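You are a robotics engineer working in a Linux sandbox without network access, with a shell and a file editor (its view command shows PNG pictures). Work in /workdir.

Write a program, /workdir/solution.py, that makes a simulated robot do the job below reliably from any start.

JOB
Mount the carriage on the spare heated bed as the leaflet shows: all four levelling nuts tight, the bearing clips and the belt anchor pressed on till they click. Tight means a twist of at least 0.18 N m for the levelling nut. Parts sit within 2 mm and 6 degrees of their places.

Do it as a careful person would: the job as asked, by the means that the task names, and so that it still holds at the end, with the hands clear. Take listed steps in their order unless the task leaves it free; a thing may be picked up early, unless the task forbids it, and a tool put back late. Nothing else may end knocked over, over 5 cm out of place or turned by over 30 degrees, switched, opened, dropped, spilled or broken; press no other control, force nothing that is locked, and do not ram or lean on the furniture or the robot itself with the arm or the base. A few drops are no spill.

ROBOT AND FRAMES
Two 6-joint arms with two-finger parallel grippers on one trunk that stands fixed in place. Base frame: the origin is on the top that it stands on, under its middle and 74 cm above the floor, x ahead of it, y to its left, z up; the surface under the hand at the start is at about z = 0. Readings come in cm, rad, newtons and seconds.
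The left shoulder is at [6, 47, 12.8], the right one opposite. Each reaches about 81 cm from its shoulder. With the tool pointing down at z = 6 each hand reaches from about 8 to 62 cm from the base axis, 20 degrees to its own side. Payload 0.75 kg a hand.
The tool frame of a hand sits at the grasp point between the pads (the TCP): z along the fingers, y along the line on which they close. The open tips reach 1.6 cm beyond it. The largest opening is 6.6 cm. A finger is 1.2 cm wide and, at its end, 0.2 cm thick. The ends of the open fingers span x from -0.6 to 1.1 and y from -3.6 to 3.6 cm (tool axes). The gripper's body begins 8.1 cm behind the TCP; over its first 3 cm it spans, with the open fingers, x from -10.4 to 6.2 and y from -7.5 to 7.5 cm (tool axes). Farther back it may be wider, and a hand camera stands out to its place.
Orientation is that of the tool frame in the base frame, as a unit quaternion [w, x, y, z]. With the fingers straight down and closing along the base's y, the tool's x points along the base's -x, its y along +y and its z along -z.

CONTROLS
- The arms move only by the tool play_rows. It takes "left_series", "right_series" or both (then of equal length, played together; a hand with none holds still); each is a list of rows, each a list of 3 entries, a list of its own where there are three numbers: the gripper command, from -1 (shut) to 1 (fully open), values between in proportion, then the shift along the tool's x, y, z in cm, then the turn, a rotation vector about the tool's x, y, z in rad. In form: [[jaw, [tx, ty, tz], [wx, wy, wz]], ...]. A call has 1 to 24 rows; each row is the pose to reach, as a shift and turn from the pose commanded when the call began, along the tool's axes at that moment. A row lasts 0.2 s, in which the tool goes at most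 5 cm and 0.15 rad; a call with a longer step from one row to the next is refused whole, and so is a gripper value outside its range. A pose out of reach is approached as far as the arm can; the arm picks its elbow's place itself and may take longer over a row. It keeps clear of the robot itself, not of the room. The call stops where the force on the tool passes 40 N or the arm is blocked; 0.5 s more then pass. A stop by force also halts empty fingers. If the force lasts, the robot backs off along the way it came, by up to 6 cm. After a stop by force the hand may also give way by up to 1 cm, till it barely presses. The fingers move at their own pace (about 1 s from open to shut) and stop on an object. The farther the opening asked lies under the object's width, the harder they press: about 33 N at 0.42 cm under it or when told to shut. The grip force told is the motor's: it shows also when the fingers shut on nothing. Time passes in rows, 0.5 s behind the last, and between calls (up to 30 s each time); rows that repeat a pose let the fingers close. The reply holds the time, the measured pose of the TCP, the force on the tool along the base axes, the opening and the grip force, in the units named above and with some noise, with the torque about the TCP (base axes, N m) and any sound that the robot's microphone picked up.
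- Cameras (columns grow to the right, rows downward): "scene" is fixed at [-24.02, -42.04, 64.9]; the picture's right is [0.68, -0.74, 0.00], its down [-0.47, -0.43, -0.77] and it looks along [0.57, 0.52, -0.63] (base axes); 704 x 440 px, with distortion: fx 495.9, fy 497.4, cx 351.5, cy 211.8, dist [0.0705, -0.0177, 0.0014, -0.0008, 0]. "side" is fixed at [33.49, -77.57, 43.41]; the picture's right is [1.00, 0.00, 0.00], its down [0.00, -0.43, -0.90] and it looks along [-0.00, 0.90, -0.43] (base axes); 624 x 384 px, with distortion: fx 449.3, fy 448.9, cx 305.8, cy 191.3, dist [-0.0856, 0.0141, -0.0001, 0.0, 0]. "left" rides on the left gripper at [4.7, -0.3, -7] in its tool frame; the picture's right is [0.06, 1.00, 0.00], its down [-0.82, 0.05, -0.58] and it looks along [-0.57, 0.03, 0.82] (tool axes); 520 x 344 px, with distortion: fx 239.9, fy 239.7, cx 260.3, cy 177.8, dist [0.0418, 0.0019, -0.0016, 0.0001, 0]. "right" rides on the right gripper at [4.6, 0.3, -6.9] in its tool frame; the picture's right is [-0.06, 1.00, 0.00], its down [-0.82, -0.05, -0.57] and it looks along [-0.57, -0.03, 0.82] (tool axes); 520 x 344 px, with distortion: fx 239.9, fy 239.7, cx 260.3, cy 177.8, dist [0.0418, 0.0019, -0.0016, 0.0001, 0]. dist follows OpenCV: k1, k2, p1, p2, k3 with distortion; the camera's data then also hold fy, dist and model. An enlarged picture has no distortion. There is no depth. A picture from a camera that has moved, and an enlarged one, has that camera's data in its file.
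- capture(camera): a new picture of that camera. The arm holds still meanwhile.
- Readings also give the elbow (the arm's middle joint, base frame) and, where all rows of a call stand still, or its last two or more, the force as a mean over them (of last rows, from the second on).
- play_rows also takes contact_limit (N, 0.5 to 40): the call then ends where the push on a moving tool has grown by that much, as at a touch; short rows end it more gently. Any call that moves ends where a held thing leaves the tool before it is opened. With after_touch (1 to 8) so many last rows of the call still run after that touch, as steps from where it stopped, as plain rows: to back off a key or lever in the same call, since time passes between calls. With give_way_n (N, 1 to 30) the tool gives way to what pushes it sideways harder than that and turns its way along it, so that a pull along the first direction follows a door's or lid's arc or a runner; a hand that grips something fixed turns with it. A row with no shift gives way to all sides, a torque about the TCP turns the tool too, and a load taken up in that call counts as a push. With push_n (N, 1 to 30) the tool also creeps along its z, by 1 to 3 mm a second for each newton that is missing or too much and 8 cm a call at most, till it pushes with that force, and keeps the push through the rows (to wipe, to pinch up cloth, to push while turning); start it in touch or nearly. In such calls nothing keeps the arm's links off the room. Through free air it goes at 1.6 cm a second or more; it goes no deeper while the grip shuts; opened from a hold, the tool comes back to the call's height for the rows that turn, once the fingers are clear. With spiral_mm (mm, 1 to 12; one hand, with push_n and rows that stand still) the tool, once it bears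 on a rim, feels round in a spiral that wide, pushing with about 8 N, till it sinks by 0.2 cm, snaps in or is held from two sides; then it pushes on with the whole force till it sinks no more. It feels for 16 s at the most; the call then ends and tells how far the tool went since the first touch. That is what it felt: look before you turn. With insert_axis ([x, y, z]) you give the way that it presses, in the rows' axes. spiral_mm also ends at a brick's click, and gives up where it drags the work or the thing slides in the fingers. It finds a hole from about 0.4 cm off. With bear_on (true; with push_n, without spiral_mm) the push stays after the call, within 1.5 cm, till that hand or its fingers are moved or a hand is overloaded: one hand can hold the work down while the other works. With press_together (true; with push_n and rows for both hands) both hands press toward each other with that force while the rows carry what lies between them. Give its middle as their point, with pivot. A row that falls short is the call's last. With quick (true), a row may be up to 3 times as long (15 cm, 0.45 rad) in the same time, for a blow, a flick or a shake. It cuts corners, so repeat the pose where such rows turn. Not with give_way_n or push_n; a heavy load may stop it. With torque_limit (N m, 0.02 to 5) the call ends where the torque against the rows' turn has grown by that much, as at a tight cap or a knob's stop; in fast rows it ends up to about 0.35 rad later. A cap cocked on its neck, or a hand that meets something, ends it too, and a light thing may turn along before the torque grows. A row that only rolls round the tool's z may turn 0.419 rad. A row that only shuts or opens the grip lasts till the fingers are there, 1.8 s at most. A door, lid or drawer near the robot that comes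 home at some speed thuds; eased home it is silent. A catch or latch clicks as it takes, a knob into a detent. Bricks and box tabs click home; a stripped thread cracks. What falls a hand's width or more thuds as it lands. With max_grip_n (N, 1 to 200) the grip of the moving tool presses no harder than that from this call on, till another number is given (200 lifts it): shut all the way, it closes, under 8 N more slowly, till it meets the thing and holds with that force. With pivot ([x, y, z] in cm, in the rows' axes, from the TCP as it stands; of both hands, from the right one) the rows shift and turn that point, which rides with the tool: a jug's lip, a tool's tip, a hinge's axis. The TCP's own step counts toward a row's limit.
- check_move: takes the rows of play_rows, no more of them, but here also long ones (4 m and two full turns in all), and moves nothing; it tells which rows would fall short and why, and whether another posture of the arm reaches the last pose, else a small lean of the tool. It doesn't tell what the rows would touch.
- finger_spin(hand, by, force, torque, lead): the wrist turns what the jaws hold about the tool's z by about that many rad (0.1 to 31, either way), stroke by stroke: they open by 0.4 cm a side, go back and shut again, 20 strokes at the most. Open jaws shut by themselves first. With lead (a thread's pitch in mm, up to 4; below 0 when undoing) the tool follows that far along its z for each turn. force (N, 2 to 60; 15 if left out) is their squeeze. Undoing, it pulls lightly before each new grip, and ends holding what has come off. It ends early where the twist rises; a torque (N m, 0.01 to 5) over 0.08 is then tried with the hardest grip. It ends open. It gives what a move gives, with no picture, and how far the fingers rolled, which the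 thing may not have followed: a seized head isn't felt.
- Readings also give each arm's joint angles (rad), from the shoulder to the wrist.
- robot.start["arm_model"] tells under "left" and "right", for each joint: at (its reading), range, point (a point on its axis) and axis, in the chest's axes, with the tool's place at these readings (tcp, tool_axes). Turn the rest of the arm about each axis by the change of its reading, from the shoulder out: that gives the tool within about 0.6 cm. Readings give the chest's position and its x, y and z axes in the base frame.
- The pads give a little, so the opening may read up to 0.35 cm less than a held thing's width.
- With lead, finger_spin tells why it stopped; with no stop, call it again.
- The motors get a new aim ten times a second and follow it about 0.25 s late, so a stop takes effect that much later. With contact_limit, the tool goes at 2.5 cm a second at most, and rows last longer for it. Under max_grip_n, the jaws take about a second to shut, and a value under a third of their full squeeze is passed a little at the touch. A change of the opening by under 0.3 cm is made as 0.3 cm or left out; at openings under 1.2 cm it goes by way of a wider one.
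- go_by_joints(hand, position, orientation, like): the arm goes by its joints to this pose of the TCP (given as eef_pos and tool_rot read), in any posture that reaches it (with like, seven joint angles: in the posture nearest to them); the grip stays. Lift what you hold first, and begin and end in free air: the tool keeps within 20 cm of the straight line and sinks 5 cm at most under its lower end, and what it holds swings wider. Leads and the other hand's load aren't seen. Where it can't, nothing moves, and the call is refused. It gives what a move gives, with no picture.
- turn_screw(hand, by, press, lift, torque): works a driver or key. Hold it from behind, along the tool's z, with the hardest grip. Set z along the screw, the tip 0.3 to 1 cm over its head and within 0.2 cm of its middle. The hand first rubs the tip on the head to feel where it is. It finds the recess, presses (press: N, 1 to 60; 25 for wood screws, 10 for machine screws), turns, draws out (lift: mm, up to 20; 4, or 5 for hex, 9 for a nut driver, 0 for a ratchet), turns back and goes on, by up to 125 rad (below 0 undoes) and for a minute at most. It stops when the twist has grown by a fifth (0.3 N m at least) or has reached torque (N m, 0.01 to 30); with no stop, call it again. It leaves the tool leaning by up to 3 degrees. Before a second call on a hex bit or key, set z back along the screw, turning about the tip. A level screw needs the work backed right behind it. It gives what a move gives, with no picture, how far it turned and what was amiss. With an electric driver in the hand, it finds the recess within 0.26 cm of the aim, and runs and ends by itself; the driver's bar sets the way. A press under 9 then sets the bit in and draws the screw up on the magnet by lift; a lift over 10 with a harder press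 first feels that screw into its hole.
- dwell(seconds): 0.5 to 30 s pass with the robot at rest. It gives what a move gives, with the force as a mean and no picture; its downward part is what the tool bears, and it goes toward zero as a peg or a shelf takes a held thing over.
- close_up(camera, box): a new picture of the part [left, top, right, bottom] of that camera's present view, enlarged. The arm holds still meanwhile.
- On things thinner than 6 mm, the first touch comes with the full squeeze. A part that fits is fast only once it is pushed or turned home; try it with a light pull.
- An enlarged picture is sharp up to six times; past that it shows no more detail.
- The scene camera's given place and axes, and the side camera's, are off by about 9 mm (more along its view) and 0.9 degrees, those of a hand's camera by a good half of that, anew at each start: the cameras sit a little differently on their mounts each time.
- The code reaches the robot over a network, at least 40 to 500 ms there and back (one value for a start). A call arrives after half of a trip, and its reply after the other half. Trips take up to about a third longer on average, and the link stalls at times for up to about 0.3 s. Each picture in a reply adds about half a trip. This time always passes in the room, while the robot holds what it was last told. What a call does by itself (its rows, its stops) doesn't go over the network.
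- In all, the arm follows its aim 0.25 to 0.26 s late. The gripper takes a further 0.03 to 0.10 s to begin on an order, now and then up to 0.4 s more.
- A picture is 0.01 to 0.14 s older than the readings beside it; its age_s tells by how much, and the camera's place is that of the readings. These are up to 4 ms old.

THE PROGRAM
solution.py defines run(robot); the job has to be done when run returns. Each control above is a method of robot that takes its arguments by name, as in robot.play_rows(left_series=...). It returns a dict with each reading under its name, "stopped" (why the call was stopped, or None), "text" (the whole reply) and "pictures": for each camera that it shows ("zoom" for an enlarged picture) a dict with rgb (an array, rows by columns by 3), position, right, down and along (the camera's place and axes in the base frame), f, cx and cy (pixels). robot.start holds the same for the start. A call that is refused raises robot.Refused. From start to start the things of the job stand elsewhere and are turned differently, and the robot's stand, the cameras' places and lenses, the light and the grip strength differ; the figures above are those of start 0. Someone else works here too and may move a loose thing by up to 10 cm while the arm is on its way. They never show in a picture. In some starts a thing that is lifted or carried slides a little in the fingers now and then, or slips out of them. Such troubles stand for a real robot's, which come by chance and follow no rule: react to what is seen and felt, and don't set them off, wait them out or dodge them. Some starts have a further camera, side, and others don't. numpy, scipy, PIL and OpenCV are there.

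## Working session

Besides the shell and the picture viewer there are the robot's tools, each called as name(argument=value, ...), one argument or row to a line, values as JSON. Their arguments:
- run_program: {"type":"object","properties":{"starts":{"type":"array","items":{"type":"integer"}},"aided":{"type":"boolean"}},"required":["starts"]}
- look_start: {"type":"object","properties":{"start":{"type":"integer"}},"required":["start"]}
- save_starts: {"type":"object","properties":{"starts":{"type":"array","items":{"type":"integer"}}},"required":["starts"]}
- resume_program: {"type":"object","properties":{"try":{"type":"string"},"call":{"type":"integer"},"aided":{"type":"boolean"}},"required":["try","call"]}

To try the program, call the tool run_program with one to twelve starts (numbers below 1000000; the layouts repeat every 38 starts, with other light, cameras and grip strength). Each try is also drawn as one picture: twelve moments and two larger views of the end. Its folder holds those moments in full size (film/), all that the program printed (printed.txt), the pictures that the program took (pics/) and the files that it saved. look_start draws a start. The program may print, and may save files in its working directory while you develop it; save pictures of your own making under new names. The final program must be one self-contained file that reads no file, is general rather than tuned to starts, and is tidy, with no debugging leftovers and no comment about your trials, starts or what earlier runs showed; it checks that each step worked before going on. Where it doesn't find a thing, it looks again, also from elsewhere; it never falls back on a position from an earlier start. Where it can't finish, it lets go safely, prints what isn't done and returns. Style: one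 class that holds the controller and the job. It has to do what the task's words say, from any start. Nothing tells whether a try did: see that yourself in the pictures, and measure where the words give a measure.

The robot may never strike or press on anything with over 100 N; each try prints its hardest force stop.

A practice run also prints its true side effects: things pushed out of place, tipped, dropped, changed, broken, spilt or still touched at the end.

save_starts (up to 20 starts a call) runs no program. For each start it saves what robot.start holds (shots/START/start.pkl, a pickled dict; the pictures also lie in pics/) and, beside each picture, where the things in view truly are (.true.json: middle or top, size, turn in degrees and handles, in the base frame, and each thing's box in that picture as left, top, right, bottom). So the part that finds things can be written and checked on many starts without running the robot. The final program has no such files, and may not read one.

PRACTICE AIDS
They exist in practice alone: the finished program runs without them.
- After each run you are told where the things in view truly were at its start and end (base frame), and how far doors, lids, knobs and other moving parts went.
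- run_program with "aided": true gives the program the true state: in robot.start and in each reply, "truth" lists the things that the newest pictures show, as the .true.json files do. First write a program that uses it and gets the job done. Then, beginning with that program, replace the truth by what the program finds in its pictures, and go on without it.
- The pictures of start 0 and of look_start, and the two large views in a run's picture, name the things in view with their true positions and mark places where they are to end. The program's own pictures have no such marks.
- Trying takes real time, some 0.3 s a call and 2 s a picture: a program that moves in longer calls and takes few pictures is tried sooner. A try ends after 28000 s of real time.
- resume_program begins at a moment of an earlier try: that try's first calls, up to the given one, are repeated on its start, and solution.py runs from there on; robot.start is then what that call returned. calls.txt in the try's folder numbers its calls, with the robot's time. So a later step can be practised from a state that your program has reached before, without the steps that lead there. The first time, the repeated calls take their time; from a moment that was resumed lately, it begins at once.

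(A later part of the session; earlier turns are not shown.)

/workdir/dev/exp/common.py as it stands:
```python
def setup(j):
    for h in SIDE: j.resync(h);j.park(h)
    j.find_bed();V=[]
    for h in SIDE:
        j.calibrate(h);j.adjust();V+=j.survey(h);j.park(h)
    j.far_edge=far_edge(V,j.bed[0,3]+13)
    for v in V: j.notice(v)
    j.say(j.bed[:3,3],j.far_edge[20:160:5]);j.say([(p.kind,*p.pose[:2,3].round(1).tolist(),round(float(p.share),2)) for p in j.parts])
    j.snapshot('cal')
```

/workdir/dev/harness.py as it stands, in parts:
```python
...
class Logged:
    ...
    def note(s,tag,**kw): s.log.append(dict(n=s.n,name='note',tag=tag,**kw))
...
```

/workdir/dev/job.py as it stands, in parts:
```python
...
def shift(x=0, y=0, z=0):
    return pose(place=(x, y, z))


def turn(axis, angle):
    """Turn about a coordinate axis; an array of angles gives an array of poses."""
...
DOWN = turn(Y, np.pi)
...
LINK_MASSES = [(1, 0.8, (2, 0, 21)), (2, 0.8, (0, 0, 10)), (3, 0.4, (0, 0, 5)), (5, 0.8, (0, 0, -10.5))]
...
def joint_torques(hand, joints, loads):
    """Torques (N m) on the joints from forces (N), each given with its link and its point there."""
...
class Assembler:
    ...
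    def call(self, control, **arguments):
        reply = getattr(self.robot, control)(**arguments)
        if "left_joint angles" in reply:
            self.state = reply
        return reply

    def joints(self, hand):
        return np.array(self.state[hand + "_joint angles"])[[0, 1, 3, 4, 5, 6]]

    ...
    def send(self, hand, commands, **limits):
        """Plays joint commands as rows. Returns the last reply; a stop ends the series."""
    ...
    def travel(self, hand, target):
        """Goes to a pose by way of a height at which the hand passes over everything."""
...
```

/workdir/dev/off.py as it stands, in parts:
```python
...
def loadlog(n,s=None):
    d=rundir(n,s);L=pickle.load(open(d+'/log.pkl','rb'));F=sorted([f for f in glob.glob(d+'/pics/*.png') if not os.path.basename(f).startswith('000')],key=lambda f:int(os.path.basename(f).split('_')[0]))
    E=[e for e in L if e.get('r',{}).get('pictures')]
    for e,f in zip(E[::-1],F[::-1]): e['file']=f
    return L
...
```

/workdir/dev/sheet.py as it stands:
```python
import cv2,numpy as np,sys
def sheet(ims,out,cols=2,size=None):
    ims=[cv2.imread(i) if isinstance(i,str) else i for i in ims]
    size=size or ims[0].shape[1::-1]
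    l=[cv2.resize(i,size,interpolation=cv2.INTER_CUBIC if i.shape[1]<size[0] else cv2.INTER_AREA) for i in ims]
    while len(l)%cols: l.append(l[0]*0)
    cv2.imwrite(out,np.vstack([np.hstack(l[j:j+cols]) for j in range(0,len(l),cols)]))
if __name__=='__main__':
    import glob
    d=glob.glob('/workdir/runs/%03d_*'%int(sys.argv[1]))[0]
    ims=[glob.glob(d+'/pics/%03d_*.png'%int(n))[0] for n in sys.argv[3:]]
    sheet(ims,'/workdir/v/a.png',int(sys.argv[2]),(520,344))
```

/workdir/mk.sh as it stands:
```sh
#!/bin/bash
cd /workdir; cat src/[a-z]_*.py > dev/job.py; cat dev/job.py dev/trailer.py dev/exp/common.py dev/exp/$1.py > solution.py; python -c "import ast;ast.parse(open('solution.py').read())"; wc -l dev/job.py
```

View /workdir/v/a.png

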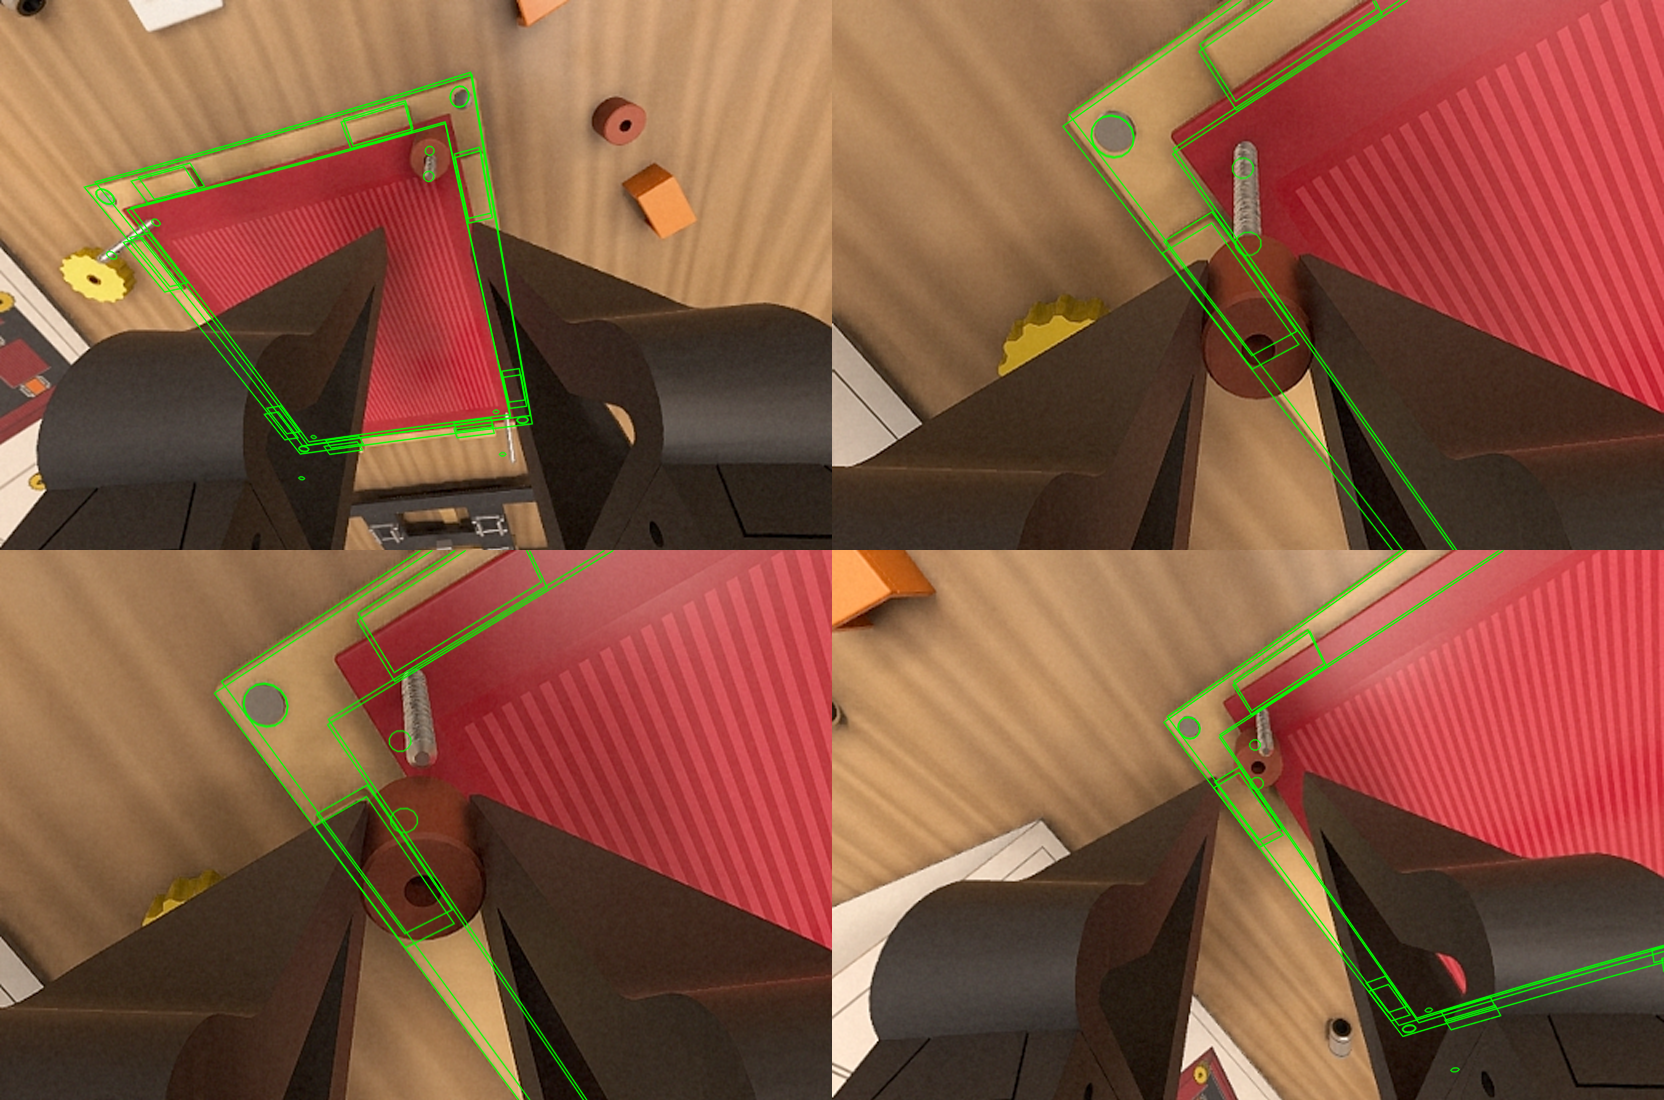

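```bash
cd /workdir/dev; cat > t5.py <<'E'
from off import *
L=loadlog(9,0)
for e in L:
    if e.get('tag')=='follow' and (88<e['n']<108 or 165<e['n']<247):
        h=e['hand'];ld=joint_torques(h,e['q'],[(l,(0,0,-9.81*m),p) for l,m,p in LINK_MASSES])
        print(e['n'],'want',((e['path'][-1]-e['q0'])*1000).round().astype(int),'got',((e['q']-e['q0'])*1000).round().astype(int),'lag',((e['q']-e['c'])*1000).round().astype(int),'q',e['q'][1:3],'ld',ld[1:3])
E
python t5.py
```

```text
89 want [492  16 -38   3  24 -36] got [492  19 -46   5  29 -39] lag [-4  8  6  0  1  2] q [0.53 1.13] ld [9.06 4.13]
90 want [   1   28  120   -2 -148    3] got [   2   23  124   -3 -146    6] lag [-2  0  1  2  6 -1] q [0.55 1.25] ld [9.1  4.03]
93 want [  0  16   2   1 -14   0] got [  2  17   7   0 -12   1] lag [ 0  2  2 -4  8  0] q [0.57 1.26] ld [9.16 4.  ]
95 want [  2   1 -14  -8   5   4] got [  2   5 -14  -5   7   2] lag [-3  5 14  5 -2 -6] q [0.57 1.25] ld [9.2  4.01]
97 want [-1 -3 -3 -2  1  0] got [-2  0 -2 -6  5 -7] lag [ 2 46 16  1  0 -2] q [0.57 1.24] ld [9.2  4.01]
99 want [ 0  0  0  3 -6 -1] got [ 0 -1 -7  0 -4  0] lag [ 2 45  9 -5  6  5] q [0.57 1.24] ld [9.21 4.02]
101 want [ 0  0  0  4  5 -1] got [-2 -2  0 11 11 -5] lag [ 0 43  9  2  2  1] q [0.57 1.24] ld [9.19 4.02]
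103 want [ 0  0  0  0 -2  0] got [ 0 -2 -1  0 -6  0] lag [ 0 41  8  2  1  1] q [0.57 1.24] ld [9.19 4.03]
105 want [  5  -2  12 -12  -8   8] got [  5   0  19  -9 -13   9] lag [-3 45  4  6 -1 -3] q [0.57 1.25] ld [9.17 4.01]
107 want [ 0 -7  2 -4 -6  1] got [ 0 -5  7 -3 -6  0] lag [-3 47  2  7  5 -5] q [0.56 1.26] ld [9.14 4.01]
166 want [ -206   796 -1308     1   510    45] got [ -207   801 -1314     5   518    48] lag [ 2 11  8  2  3 -2] q [0.89 0.47] ld [10.76  4.06]
167 want [   1   76   25   -5 -107   -3] got [   1   75   29   -3 -108   -5] lag [-3  6 18  4  4  2] q [0.97 0.5 ] ld [11.08  4.12]
169 want [ 0  0  0 -1 11  0] got [  0  10 -15  -2  10  -3] lag [-3 16  3  4 -5 -1] q [0.98 0.49] ld [11.11  4.12]
171 want [ 0  0  0 -2  9  0] got [ 0  0 14 -3  9  0] lag [-3 16 17  2 -5 -1] q [0.98 0.5 ] ld [11.1   4.11]
173 want [ -2  29 -65   5  41  -1] got [ -1   9 -27   5  19  -4] lag [  4 -13  55  -2 -27   1] q [0.99 0.48] ld [11.12  4.1 ]
175 want [  0   0   0   4 -10   0] got [ -2  35 -57   3  -8   0] lag [ 2 22 -2 -4  7 -5] q [1.02 0.42] ld [11.23  4.11]
181 want [  5  14 -12  -7  39   5] got [  7  15   3 -10  24   5] lag [ -2   8  29   0 -19  -4] q [1.04 0.42] ld [11.25  4.09]
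183 want [ -2  -3 -12   4  13  -2] got [ -4  -7 -43   3  38  -3] lag [ 1 45 -1 -3  7  3] q [1.03 0.38] ld [11.21  4.07]
185 want [  2   2  35   0 -28   2] got [  4   4  54   4 -36   3] lag [-1  9 16  0 -1 -3] q [1.03 0.43] ld [11.24  4.08]
187 want [ -3  -2 -19  -4   8  -3] got [ -4  -7 -49  -5  26  -5] lag [  2  44 -14   2  14   2] q [1.03 0.38] ld [11.21  4.07]
189 want [  1   3  32   2 -19   1] got [  4   9  56   1 -37   7] lag [ 0 13 10 -3 -3  1] q [1.04 0.44] ld [11.25  4.09]
191 want [ -1   2 -12   0   7  -1] got [ -2   7 -14   4   9   0] lag [ 2 12 12  1 -2  5] q [1.04 0.43] ld [11.26  4.08]
193 want [ -1 -18   0  -4   4  -1] got [ -2  -6 -23  -5  19  -3] lag [ 2 60 -9  2 11  4] q [1.04 0.4 ] ld [11.24  4.08]
195 want [ 0  0  0  3 -5  0] got [-1 -1  2  5 -7 -2] lag [ 1 59 -7  0  8  1] q [1.04 0.41] ld [11.24  4.08]
196 want [  2  -8  41  -5 -30   4] got [  5 -14  35  -9 -28   5] lag [  0  53 -12  -1  11  -3] q [1.02 0.44] ld [11.22  4.1 ]
197 want [ -1   9 -22   2  18  -1] got [ -4   3  28   5 -14  -2] lag [  1   1  64   1 -36   3] q [1.03 0.47] ld [11.23  4.1 ]
199 want [  0  10 -53   1  40   0] got [  0   5 -79   0  60   0] lag [  1  -4  39  -4 -16   3] q [1.03 0.39] ld [11.22  4.07]
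201 want [  1  -1  28  -2 -21   1] got [  0  -5  49   0 -34   0] lag [-4 45 18  5 -9 -5] q [1.03 0.44] ld [11.22  4.09]
203 want [  1   7 -20  -1  12   1] got [  4   7 -23  -3  16   4] lag [-1  7 15  3 -5 -2] q [1.03 0.41] ld [11.23  4.08]
205 want [ 0  0  0 -2 -6  0] got [  0  26 -19  -5  -3   0] lag [-1 33 -4  0  7 -1] q [1.06 0.4 ] ld [11.3   4.08]
210 want [  0 -26  39   1 -23  -2] got [  0 -19  37   3 -21  -9] lag [-1 56 -5 -1  8 -3] q [1.04 0.43] ld [11.26  4.09]
211 want [   0  -21  129   -2 -114    8] got [   0  -24  119    0 -107    7] lag [  0  46 -13   4  12  -5] q [1.02 0.55] ld [11.22  4.12]
212 want [   0   19 -129   -1  114    0] got [   0   12 -110   -3  100    5] lag [  0   0  33   1 -18   0] q [1.03 0.44] ld [11.23  4.1 ]
214 want [ -1  -3 -18   3  24   0] got [ -2  -5 -25   5  29   0] lag [  2  47  26   0 -13   0] q [1.02 0.42] ld [11.21  4.08]
216 want [ 1 -1 13 -2 -7  1] got [  2   0  25  -5 -14   2] lag [-2 50  9  0 -3 -3] q [1.02 0.44] ld [11.21  4.09]
218 want [ -1  -1 -13   3   7  -1] got [ -2  -7 -27   5  14  -2] lag [ 3 44  0 -1  3  3] q [1.02 0.41] ld [11.19  4.09]
220 want [ 2 10  5 -2 -2  2] got [ 2 15 14 -2 -8  4] lag [-3 12  6  3 -1 -2] q [1.03 0.43] ld [11.23  4.08]
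222 want [ -1  -4 -10   1   7  -1] got [ 0 -6 -1  0  5  0] lag [ 4 47 23 -3 -7  5] q [1.02 0.43] ld [11.21  4.08]
224 want [ 0  0  0 -1 -2  0] got [ -2  -6 -32  -2   5  -2] lag [ 2 41 -9  2 12  4] q [1.02 0.4 ] ld [11.2   4.09]
226 want [  2  -2  43   2 -14   2] got [  4   2  80   2 -40   7] lag [ -1  11  27  -2 -15   1] q [1.02 0.48] ld [11.21  4.09]
228 want [ -2  10 -65   0  41  -2] got [  -2   21 -101    0   66   -3] lag [ 3 18 -8 -2 10  4] q [1.04 0.38] ld [11.24  4.07]
229 want [  0 -23  86   0 -64 -18] got [ -2 -24 107   0 -78 -20] lag [ 1 48 13  3 -4  3] q [1.02 0.48] ld [11.21  4.1 ]
230 want [  2  -9  98   0 -95   2] got [  2 -16  96  -3 -91   6] lag [-3  0 -5  1  8  0] q [1.   0.58] ld [11.18  4.12]
231 want [   0   29 -167    3  143   -4] got [   2   42 -189    5  157  -11] lag [-1 20 -8  0  9 -2] q [1.04 0.39] ld [11.25  4.07]
233 want [ 0  0  0 -7 -7 -1] got [  0  10  11  -5 -14  -7] lag [-1 30  3  5  2 -2] q [1.05 0.4 ] ld [11.28  4.08]
235 want [ -1 -20   5   2   4  -1] got [ -2 -10   8   3   7   0] lag [ 2 59  0 -2 -1  5] q [1.04 0.41] ld [11.25  4.07]
237 want [ -1 -22  19   0 -15  -1] got [ -2 -23  16   2  -7  -2] lag [ 2 58 -6  1 13  4] q [1.02 0.42] ld [11.2   4.08]
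239 want [ 0  0  0  2 -3  0] got [ -2  -2   5   5 -10  -7] lag [ 0 56 -1  1  6 -3] q [1.02 0.43] ld [11.2   4.09]
241 want [0 0 0 1 4 0] got [ 0 -7 11  0  5  0] lag [ 0 49 10 -4 -3 -4] q [1.01 0.44] ld [11.17  4.08]
243 want [ 3  5 -3 -6 -8  2] got [ 2  9 -9 -5 -9  2] lag [-4 11  8  4  3 -5] q [1.02 0.43] ld [11.21  4.09]
245 want [0 0 0 2 2 0] got [  2  10 -19   3  14   4] lag [ -2  21 -11  -2   8  -1] q [1.03 0.41] ld [11.23  4.08]
```

```bash
cd /workdir; cat > dev/exp/e4.py <<'E'
RESUME='/workdir/runs/009_start0/snap_cal.pkl'
def experiment(j):
    h='right';arm=j.arms[h]
    for x,y in ((27,-2),(40,-2)):
        j.travel(h,shift(x,y,8)@turn(Z,.7)@DOWN)
        c0=arm.command.copy()
        def go(d,rows=1):
            j.send(h,[c0+d]*rows);j.robot.note('stair',d=d,q=j.joints(h),c=arm.command.copy(),t=j.state['clock'],p=j.state[h+'_eef_pos'],f=j.state[h+'_wrist_force'])
        sc=np.array([1.5,5,3,2,2,2])/1000
        for k in list(range(0,9))+list(range(8,-13,-1))+list(range(-12,3)): go(k*sc)
        for s in (1,-1):
            go(s*sc*10)
            for dt in (.5,.5,1,2,4,8):
                j.call('dwell',seconds=dt);j.robot.note('stair',d=s*sc*10,q=j.joints(h),c=arm.command.copy(),t=j.state['clock'],p=j.state[h+'_eef_pos'],f=j.state[h+'_wrist_force'])
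    print(j.state['text'])
    print(j.robot.check_move(right_series=[[1,[0,0,0],[0,0,0]]]))
E
./mk.sh e4
```

```text
1175 dev/job.py
```

resume_program(
  try="runs/009_start0",
  call=75,
)

```text
start 0: the program ran to its end; ended at 349 s after 125 calls; force stops 0; side effects: none; picture: runs/010_start0/film.png
truly, at the start (base frame, cm): bed carriage middle [35.9, 36.7, 1.9], turned 180.0 degrees; silicone spacer middle [19.2, -1.1, 0.9], turned 89.0 degrees; linear bearing middle [22.8, -21.1, 0.7], turned 86.0 degrees; silicone spacer middle [45.9, -17.6, 0.9], turned 175.0 degrees; linear bearing middle [41.6, -12.2, 0.7], turned 26.0 degrees; silicone spacer middle [8.8, -14.0, 0.9], turned -115.0 degrees; linear bearing middle [48.3, 18.5, 0.7], turned -29.0 degrees; silicone spacer middle [23.2, -14.0, 0.9], turned -141.0 degrees; linear bearing middle [55.9, -11.7, 0.7], turned 67.0 degrees; levelling nut middle [48.4, 0.2, 0.5], turned -101.0 degrees; levelling nut middle [21.1, -31.1, 0.5], turned 8.0 degrees; levelling nut middle [54.4, -17.6, 0.5], turned 127.0 degrees; levelling nut middle [46.4, -23.8, 0.5], turned -53.0 degrees; bearing clip middle [17.3, 3.2, 1.0], turned -65.0 degrees; bearing clip middle [22.3, -7.3, 1.0], turned -76.0 degrees; bearing clip middle [19.1, -16.5, 1.0], turned -76.0 degrees
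truly, at the end (base frame, cm): bed carriage middle [35.9, 36.7, 1.9], turned 180.0 degrees; silicone spacer middle [19.2, -1.1, 0.9], turned 89.0 degrees; linear bearing middle [22.8, -21.1, 0.7], turned 86.0 degrees; silicone spacer middle [45.9, -17.6, 0.9], turned 175.0 degrees; linear bearing middle [41.6, -12.2, 0.7], turned 26.0 degrees; silicone spacer middle [8.8, -14.0, 0.9], turned -115.0 degrees; linear bearing middle [48.3, 18.5, 0.7], turned -29.0 degrees; silicone spacer middle [23.2, -14.0, 0.9], turned -141.0 degrees; linear bearing middle [55.9, -11.7, 0.7], turned 67.0 degrees; levelling nut middle [48.4, 0.2, 0.5], turned -101.0 degrees; levelling nut middle [21.1, -31.1, 0.5], turned 8.0 degrees; levelling nut middle [54.4, -17.6, 0.5], turned 127.0 degrees; levelling nut middle [46.4, -23.8, 0.5], turned -53.0 degrees; bearing clip middle [17.3, 3.2, 1.0], turned -65.0 degrees; bearing clip middle [22.3, -7.3, 1.0], turned -76.0 degrees; bearing clip middle [19.1, -16.5, 1.0], turned -76.0 degrees
clock: 348.3
left_eef_pos: [34.32, 47.46, 20.16]
left_tool_rot: [0.02, -0.003, 1.0, 0.009]
left_wrist_force: [-0.2, -0.3, -0.2]
left_mean force: [0.01, 0.03, 0.0]
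left_wrist_torque: [-0.01, -0.02, -0.02]
left_gripper_width: 6.6
left_gripper_force: 0.2
left_joint angles: [-0.003, -0.271, 0.0, 1.95, -0.019, 1.424, 0.003]
left_elbow: [3.69, 47.01, 43.28]
right_eef_pos: [42.19, -1.39, 12.32]
right_tool_rot: [0.065, -0.304, 0.95, 0.023]
right_wrist_force: [1.5, 2.0, -0.9]
right_mean force: [1.22, 1.59, -0.87]
right_wrist_torque: [0.05, 0.03, 0.01]
right_gripper_width: 6.6
right_gripper_force: 0.0
right_joint angles: [0.913, 0.801, 0.0, 0.681, -0.037, 1.529, 0.291]
right_elbow: [21.68, -26.69, 29.4]
chest position: [-0.01, 0.02, 12.81]
chest axes: [[1.0, 0.0, 0.0], [0.0, 1.0, 0.0], [0.0, 0.0, 1.0]]
{'stopped': None, 'text': 'every row is in reach', 'every row is in reach': '', 'pictures': {}}
press None stops None
```

```bash
cd /workdir/dev; ls ../runs | tail -2; cat > t5.py <<'E'
from off import *
L=loadlog(10)
for e in L:
    if e.get('tag')=='stair': print('%.1f'%e['t'],(e['d']*1000).round().astype(int),((e['q']-e['c'])*1000).round().astype(int),np.array(e['p']),np.array(e['f']))
E
python t5.py
```

```text
009_start0
010_start0
176.6 [0 0 0 0 0 0] [ 2  5  0  2  3 -1] [27.27 -1.44  8.09] [0.8 0.8 2.5]
177.5 [2 5 3 2 2 2] [ 1  5  1  0 -1 -3] [27.23 -1.49  7.71] [0.5 1.4 2.1]
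178.3 [ 3 10  6  4  4  4] [-1  2  5 -2 -4 -5] [27.17 -1.67  7.38] [-0.2  2.   2.9]
179.2 [ 5 15  9  6  6  6] [-2  7  3 -3 -1 -2] [27.04 -1.85  6.84] [-2.3 -3.4  1.1]
180.1 [ 6 20 12  8  8  8] [-4  4  0  1 -3 -2] [26.93 -1.82  6.74] [0.1 0.5 2.4]
181.0 [ 8 25 15 10 10 10] [-5  4  1  0 -2 -4] [26.8  -1.98  6.38] [-1.1 -1.4  1. ]
181.9 [ 9 30 18 12 12 12] [-5  6 -2  0  2 -4] [26.67 -2.09  6.02] [-1.7 -2.6  1. ]
182.8 [10 35 21 14 14 14] [-4  4 -2  0  1 -5] [26.48 -2.13  5.77] [1.6 0.1 1.4]
183.7 [12 40 24 16 16 16] [-5  8 -5  0  1 -5] [26.34 -2.25  5.33] [-0.5 -1.1  1.3]
184.6 [12 40 24 16 16 16] [-5  8 -5  0  1 -5] [26.33 -2.25  5.3 ] [-0.6 -1.5  0.6]
185.5 [10 35 21 14 14 14] [-3 13  4  3  1 -3] [26.25 -2.27  5.18] [0.8 3.4 0.6]
186.4 [ 9 30 18 12 12 12] [-2 18  7  4  2 -1] [26.26 -2.3   5.15] [0.4 0.5 0. ]
187.2 [ 8 25 15 10 10 10] [ 0 23 10  2  2  1] [26.37 -2.31  5.17] [-1.5 -3.4 -0.3]
188.1 [ 6 20 12  8  8  8] [ 1 28 13  4 -1  3] [26.46 -2.21  5.2 ] [-0.7 -0.7 -0.8]
189.0 [ 5 15  9  6  6  6] [ 0 33 12  4  1 -7] [26.64 -2.15  5.29] [-1.2 -3.1 -1.6]
189.9 [ 3 10  6  4  4  4] [ 1 38 12  5  4 -5] [26.69 -2.14  5.39] [-0.8 -0.9 -2.4]
190.8 [2 5 3 2 2 2] [ 3 41 11  0  3 -3] [26.92 -2.07  5.51] [ 0.7  0.7 -2.8]
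191.7 [0 0 0 0 0 0] [ 4 43 14  2  3 -1] [26.98 -2.    5.69] [ 0.1  2.6 -1.5]
192.6 [-2 -5 -3 -2 -2 -2] [ 2 46 12  2  5 -3] [27.19 -1.9   5.96] [-0.1  0.1 -3.3]
193.4 [ -3 -10  -6  -4  -4  -4] [ 2 46 11  4  7 -2] [27.32 -1.83  6.36] [ 0.2 -0.4 -3.9]
194.4 [ -5 -15  -9  -6  -6  -6] [ 4 47 11  2  7  0] [27.52 -1.71  6.62] [-0.4  0.  -3.4]
195.3 [ -6 -20 -12  -8  -8  -8] [ 3 45 14  3  2  0] [27.69 -1.57  6.96] [ 0.4  2.3 -2. ]
196.3 [ -8 -25 -15 -10 -10 -10] [ 1 47 10  3  4  0] [27.92 -1.5   7.33] [ 0.5  2.8 -2.5]
197.2 [ -9 -30 -18 -12 -12 -12] [ 2 45 13  1  5  0] [28.07 -1.49  7.69] [ 0.   1.1 -2.9]
198.2 [-10 -35 -21 -14 -14 -14] [ 3 43 12  3  1  1] [28.2  -1.28  8.14] [ 0.6  2.3 -3.3]
199.0 [-12 -40 -24 -16 -16 -16] [ 2 46 12  0  3  3] [28.38 -1.26  8.32] [ 0.1  0.3 -3.7]
199.9 [-14 -45 -27 -18 -18 -18] [ 2 46 10  2  7  3] [28.56 -1.21  8.77] [ 0.2 -0.8 -2.6]
200.9 [-15 -50 -30 -20 -20 -20] [ 0 42 13  4  2  1] [28.74 -1.06  9.26] [ 1.7  4.4 -1.6]
201.8 [-16 -55 -33 -22 -22 -22] [ 2 46 12  3  4 -5] [28.9  -1.05  9.42] [-1.4 -0.2 -3.9]
202.6 [-18 -60 -36 -24 -24 -24] [ 1 38 15  5 -1 -5] [29.05 -0.94 10.1 ] [ 2.6  6.2 -0.4]
203.5 [-18 -60 -36 -24 -24 -24] [ 1 38 15  5 -1 -5] [29.06 -0.94 10.13] [ 2.3  6.5 -1.2]
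204.4 [-16 -55 -33 -22 -22 -22] [ 0 32 12  3 -3 -2] [29.07 -0.93 10.15] [ 1.9  3.4 -0.9]
205.5 [-15 -50 -30 -20 -20 -20] [-2 27  9 -1  2 -2] [29.01 -1.06 10.17] [ 1.9  0.5 -1.3]
206.5 [-14 -45 -27 -18 -18 -18] [-1 22  6  2  0 -4] [28.88 -0.98 10.16] [2.5 5.  0.6]
207.4 [-12 -40 -24 -16 -16 -16] [-2 17  5  0 -2 -3] [28.8  -0.99 10.12] [2.5 4.1 1.1]
208.3 [-10 -35 -21 -14 -14 -14] [-3 12  2  2 -2 -5] [28.62 -1.   10.09] [-0.2  0.3  0.1]
209.2 [ -9 -30 -18 -12 -12 -12] [-1  7  2  0  1 -3] [28.45 -1.07 10.  ] [-0.8 -1.3  0.9]
210.1 [ -8 -25 -15 -10 -10 -10] [ 0  2  3 -2 -1 -3] [28.33 -1.15  9.83] [0.6 1.8 1.9]
210.9 [ -6 -20 -12  -8  -8  -8] [-2  5  2 -3  1 -4] [28.2  -1.2   9.41] [-0.6 -1.3  0.9]
211.9 [ -5 -15  -9  -6  -6  -6] [-2  7  0 -3  2 -6] [28.02 -1.34  8.97] [-1.5 -3.   0.7]
212.7 [ -3 -10  -6  -4  -4  -4] [-2  6  1 -1  2 -6] [27.85 -1.37  8.71] [-0.8 -3.1  0.2]
213.6 [-2 -5 -3 -2 -2 -2] [-3  3  0  2  2 -6] [27.66 -1.37  8.52] [-0.4  0.6  2.2]
214.5 [0 0 0 0 0 0] [-5  3  0  2  0 -8] [27.6  -1.46  8.16] [-0.2  0.8  2.5]
215.4 [2 5 3 2 2 2] [ -4   5   1   0  -1 -10] [27.51 -1.61  7.73] [-0.3 -2.   0.7]
216.3 [ 3 10  6  4  4  4] [-4  3 -1 -1  1 -3] [27.34 -1.7   7.47] [-0.8  0.4  1.6]
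217.2 [15 50 30 20 20 20] [-2  2 -4 -4 -3  0] [26.01 -2.32  4.94] [1.1 0.4 1.2]
218.4 [15 50 30 20 20 20] [-2  3 -2 -3 -1  0] [25.98 -2.37  4.87] [0.8 0.4 1.3]
219.5 [15 50 30 20 20 20] [-2  3 -2 -3 -1  0] [25.96 -2.4   4.83] [1.  0.  1.9]
221.2 [15 50 30 20 20 20] [-2  5  0 -3 -1  0] [25.92 -2.46  4.77] [ 0.3 -1.4  1. ]
223.9 [15 50 30 20 20 20] [-1  5  0 -3  0  0] [25.87 -2.45  4.68] [ 0.1 -0.7  1.1]
228.6 [15 50 30 20 20 20] [-1  7  2 -3  0  2] [25.82 -2.5   4.61] [ 0.  -1.4  1.3]
237.2 [15 50 30 20 20 20] [-1  9  3  1  0  2] [25.69 -2.56  4.45] [-0.3 -0.6  0.2]
238.3 [-15 -50 -30 -20 -20 -20] [ 3 53  0  4 16  5] [28.65 -1.04  9.09] [ 0.5 -0.9 -1.8]
239.5 [-15 -50 -30 -20 -20 -20] [ 3 51 -3  2 16  5] [28.72 -0.96  9.24] [-0.4 -0.1 -3.2]
240.7 [-15 -50 -30 -20 -20 -20] [ 3 51 -5  2 16  5] [28.74 -0.93  9.32] [ 0.3  0.9 -2.3]
242.3 [-15 -50 -30 -20 -20 -20] [ 3 49 -7  2 16  5] [28.78 -0.88  9.41] [ 0.3  0.5 -2.6]
245.0 [-15 -50 -30 -20 -20 -20] [ 1 49 -8  2 16  5] [28.83 -0.87  9.53] [ 0.4  2.7 -2. ]
249.8 [-15 -50 -30 -20 -20 -20] [  1  46 -10   2  16   5] [28.87 -0.81  9.71] [-0.4  1.9 -0.9]
258.5 [-15 -50 -30 -20 -20 -20] [  1  42 -12   2  14   3] [28.91 -0.77  9.94] [ 1.3  1.9 -0.5]
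265.8 [0 0 0 0 0 0] [ 1 50 -5 -2 10  1] [40.32 -1.51  7.94] [ 9.3 11.7  0.2]
266.7 [2 5 3 2 2 2] [ 0 45 -3 -4  4 -1] [40.29 -1.54  7.83] [5.1 7.2 0.4]
267.6 [ 3 10  6  4  4  4] [-2 40 -4 -6  2 -3] [40.25 -1.57  7.78] [6.7 8.2 1.1]
268.5 [ 5 15  9  6  6  6] [-1 34 -2 -6  2 -3] [40.1  -1.62  7.67] [2.1 3.5 0.5]
269.3 [ 6 20 12  8  8  8] [-2 29 -1 -6  2 -3] [39.94 -1.63  7.55] [3.9 4.8 0.7]
270.3 [ 8 25 15 10 10 10] [-3 24 -4 -6  3 -5] [39.83 -1.62  7.53] [0.3 1.1 0.1]
271.2 [ 9 30 18 12 12 12] [-3 19 -4 -3  8 -6] [39.59 -1.7   7.45] [-6.5 -9.3 -2.3]
272.1 [10 35 21 14 14 14] [-2 15 -2 -2  1 -6] [39.42 -1.6   7.28] [3.2 4.4 2.4]
273.0 [12 40 24 16 16 16] [-1 10 -5 -2  1 -4] [39.25 -1.52  7.23] [0.7 1.1 1.8]
273.9 [12 40 24 16 16 16] [-1 10 -5 -4  1 -4] [39.24 -1.53  7.2 ] [1.8 1.  0.8]
274.8 [10 35 21 14 14 14] [ 1 17 -5 -2 11 -2] [39.21 -1.57  7.27] [ -7.  -10.7  -1.1]
275.9 [ 9 30 18 12 12 12] [  1  22 -11   2  13  -2] [39.36 -1.52  7.46] [-3.  -2.3 -0.6]
276.8 [ 8 25 15 10 10 10] [ 3 27 -8  4 12  0] [39.43 -1.46  7.47] [-2.1 -3.4 -1.4]
277.7 [ 6 20 12  8  8  8] [ 4 32  2 -3  3  2] [39.57 -1.52  7.24] [5.9 7.9 1.2]
278.6 [ 5 15  9  6  6  6] [ 4 37  2 -1  7  4] [39.62 -1.5   7.44] [-4.9 -4.7 -2.7]
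279.6 [ 3 10  6  4  4  4] [ 3 42  3  1  6  4] [39.82 -1.5   7.49] [ 4.1  6.2 -0.6]
280.5 [2 5 3 2 2 2] [ 5 47  6  2  2  6] [39.94 -1.43  7.5 ] [5.2 8.3 0.8]
281.4 [0 0 0 0 0 0] [ 3 50  7  2  1  5] [40.13 -1.46  7.62] [-1.4 -1.5 -2.8]
282.3 [-2 -5 -3 -2 -2 -2] [ 5 54 -6  2 13  5] [40.29 -1.43  8.11] [ 1.8  2.5 -1. ]
283.2 [ -3 -10  -6  -4  -4  -4] [ 4 55 -3  1  8  7] [40.49 -1.42  8.33] [ 4.5  6.9 -0.8]
284.1 [ -5 -15  -9  -6  -6  -6] [ 6 52  2 -1  3  7] [40.64 -1.35  8.84] [ 6.8 10.4  0.7]
285.1 [ -6 -20 -12  -8  -8  -8] [ 4 53  5 -1  5  7] [40.78 -1.44  8.99] [ 3.1  5.6 -0.8]
286.0 [ -8 -25 -15 -10 -10 -10] [ 6 56  5  0  7  8] [40.92 -1.4   9.28] [ 2.5  3.1 -2.3]
286.9 [ -9 -30 -18 -12 -12 -12] [ 5 56 -3  0 11  8] [41.13 -1.35  9.82] [-1.3 -1.9 -3.6]
287.8 [-10 -35 -21 -14 -14 -14] [ 3 56  2  0  8  6] [41.33 -1.39 10.17] [ 0.6  0.9 -1.6]
288.7 [-12 -40 -24 -16 -16 -16] [ 4 56  0  0  6  7] [41.5  -1.32 10.56] [-0.5  0.1 -2.6]
289.6 [-14 -45 -27 -18 -18 -18] [ 3 54  3  2  5  5] [41.71 -1.39 11.03] [ 5.   6.  -0.1]
290.4 [-15 -50 -30 -20 -20 -20] [ 2 52  7  3  3  5] [41.81 -1.36 11.42] [ 2.1  3.5 -2.2]
291.3 [-16 -55 -33 -22 -22 -22] [ 2 46 12  5 -2  6] [42.02 -1.42 11.97] [ 7.5 10.6  2.6]
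292.2 [-18 -60 -36 -24 -24 -24] [ 2 49 10  1  4  1] [42.13 -1.47 12.2 ] [ 0.1  0.6 -1.7]
293.1 [-18 -60 -36 -24 -24 -24] [ 2 48  8  1  4  1] [42.18 -1.45 12.36] [4.4 6.9 0.2]
294.0 [-16 -55 -33 -22 -22 -22] [ 1 43 14 -1 -5 -1] [42.16 -1.46 12.12] [10.1 11.6  2. ]
294.9 [-15 -50 -30 -20 -20 -20] [-1 38 14 -3 -4 -3] [42.07 -1.56 11.99] [7.7 9.5 2.5]
295.8 [-14 -45 -27 -18 -18 -18] [-2 33 13 -5 -2 -5] [42.01 -1.62 11.96] [ 0.6 -0.5 -2.2]
296.9 [-12 -40 -24 -16 -16 -16] [-1 26 15 -5 -6 -4] [41.86 -1.59 11.79] [ 0.  -0.3 -1.5]
297.8 [-10 -35 -21 -14 -14 -14] [-2 21 12 -5 -6 -4] [41.76 -1.54 11.83] [ 0.5  1.  -1.4]
298.7 [ -9 -30 -18 -12 -12 -12] [-4 16  9 -2 -1 -6] [41.57 -1.58 11.77] [-5.5 -7.2 -2.1]
299.6 [ -8 -25 -15 -10 -10 -10] [-3 13 10  0 -5 -6] [41.45 -1.53 11.64] [3.5 4.8 2.5]
300.5 [ -6 -20 -12  -8  -8  -8] [-2  8  9 -2 -3 -5] [41.23 -1.51 11.54] [-5.6 -8.3 -1.9]
301.4 [ -5 -15  -9  -6  -6  -6] [-3  4  9  1 -5 -7] [41.15 -1.49 11.37] [2.3 2.1 2.2]
302.3 [ -3 -10  -6  -4  -4  -4] [-1  3  6 -3 -4 -7] [40.92 -1.41 11.1 ] [-1.3 -1.2  1.5]
303.2 [-2 -5 -3 -2 -2 -2] [-2  1  7  0 -6 -2] [40.76 -1.41 10.79] [0.7 0.6 2.7]
304.1 [0 0 0 0 0 0] [-2  2  9 -2 -6 -2] [40.65 -1.47 10.35] [0.9 0.1 2.1]
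305.0 [2 5 3 2 2 2] [-2  5  9 -4  1 -3] [40.39 -1.66  9.73] [-5.5 -7.2 -2.1]
305.9 [ 3 10  6  4  4  4] [-4  2 10  1 -3 -5] [40.26 -1.55  9.55] [2.  1.7 2.6]
306.8 [15 50 30 20 20 20] [ 0  2  5 -4 -3  2] [38.86 -1.65  6.71] [1.4 1.7 1.9]
308.0 [15 50 30 20 20 20] [ 0  2  7 -2 -3  2] [38.82 -1.68  6.58] [0.9 0.9 1.8]
309.2 [15 50 30 20 20 20] [ 0  2  8 -2 -3  2] [38.8  -1.68  6.54] [ 0.7 -0.3  2.2]
310.9 [15 50 30 20 20 20] [ 0  4  8 -2 -3  2] [38.77 -1.69  6.5 ] [0.7 0.2 0.8]
313.6 [15 50 30 20 20 20] [ 0  4 10 -2 -3  2] [38.75 -1.7   6.42] [-0.4 -0.9  1.6]
318.3 [15 50 30 20 20 20] [ 0  6 10 -2 -3  2] [38.7  -1.73  6.28] [-0.8 -1.2  0.5]
327.0 [15 50 30 20 20 20] [ 2  7 12 -2 -5  2] [38.67 -1.72  6.11] [-1.1 -1.7  1.5]
328.0 [-15 -50 -30 -20 -20 -20] [-1 57  0  4 16  0] [41.86 -1.56 11.22] [-0.2  0.1 -2.4]
329.2 [-15 -50 -30 -20 -20 -20] [-1 57 -8  4 14 -2] [41.97 -1.47 11.54] [-1.2 -0.9 -2.3]
330.5 [-15 -50 -30 -20 -20 -20] [-1 55 -8  4 14 -2] [42.01 -1.44 11.61] [-0.8 -0.9 -2.5]
332.2 [-15 -50 -30 -20 -20 -20] [ -1  55 -10   4  14  -2] [42.04 -1.45 11.72] [ 0.7  0.8 -2.2]
334.9 [-15 -50 -30 -20 -20 -20] [ -1  53 -12   4  14  -2] [42.05 -1.42 11.86] [ 0.3  1.5 -0.5]
339.6 [-15 -50 -30 -20 -20 -20] [ -3  52 -14   4  14  -2] [42.12 -1.42 12.05] [ 1.3  2.3 -1.3]
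348.3 [-15 -50 -30 -20 -20 -20] [ -3  48 -15   4  14  -2] [42.19 -1.39 12.32] [ 1.5  2.  -0.9]
```

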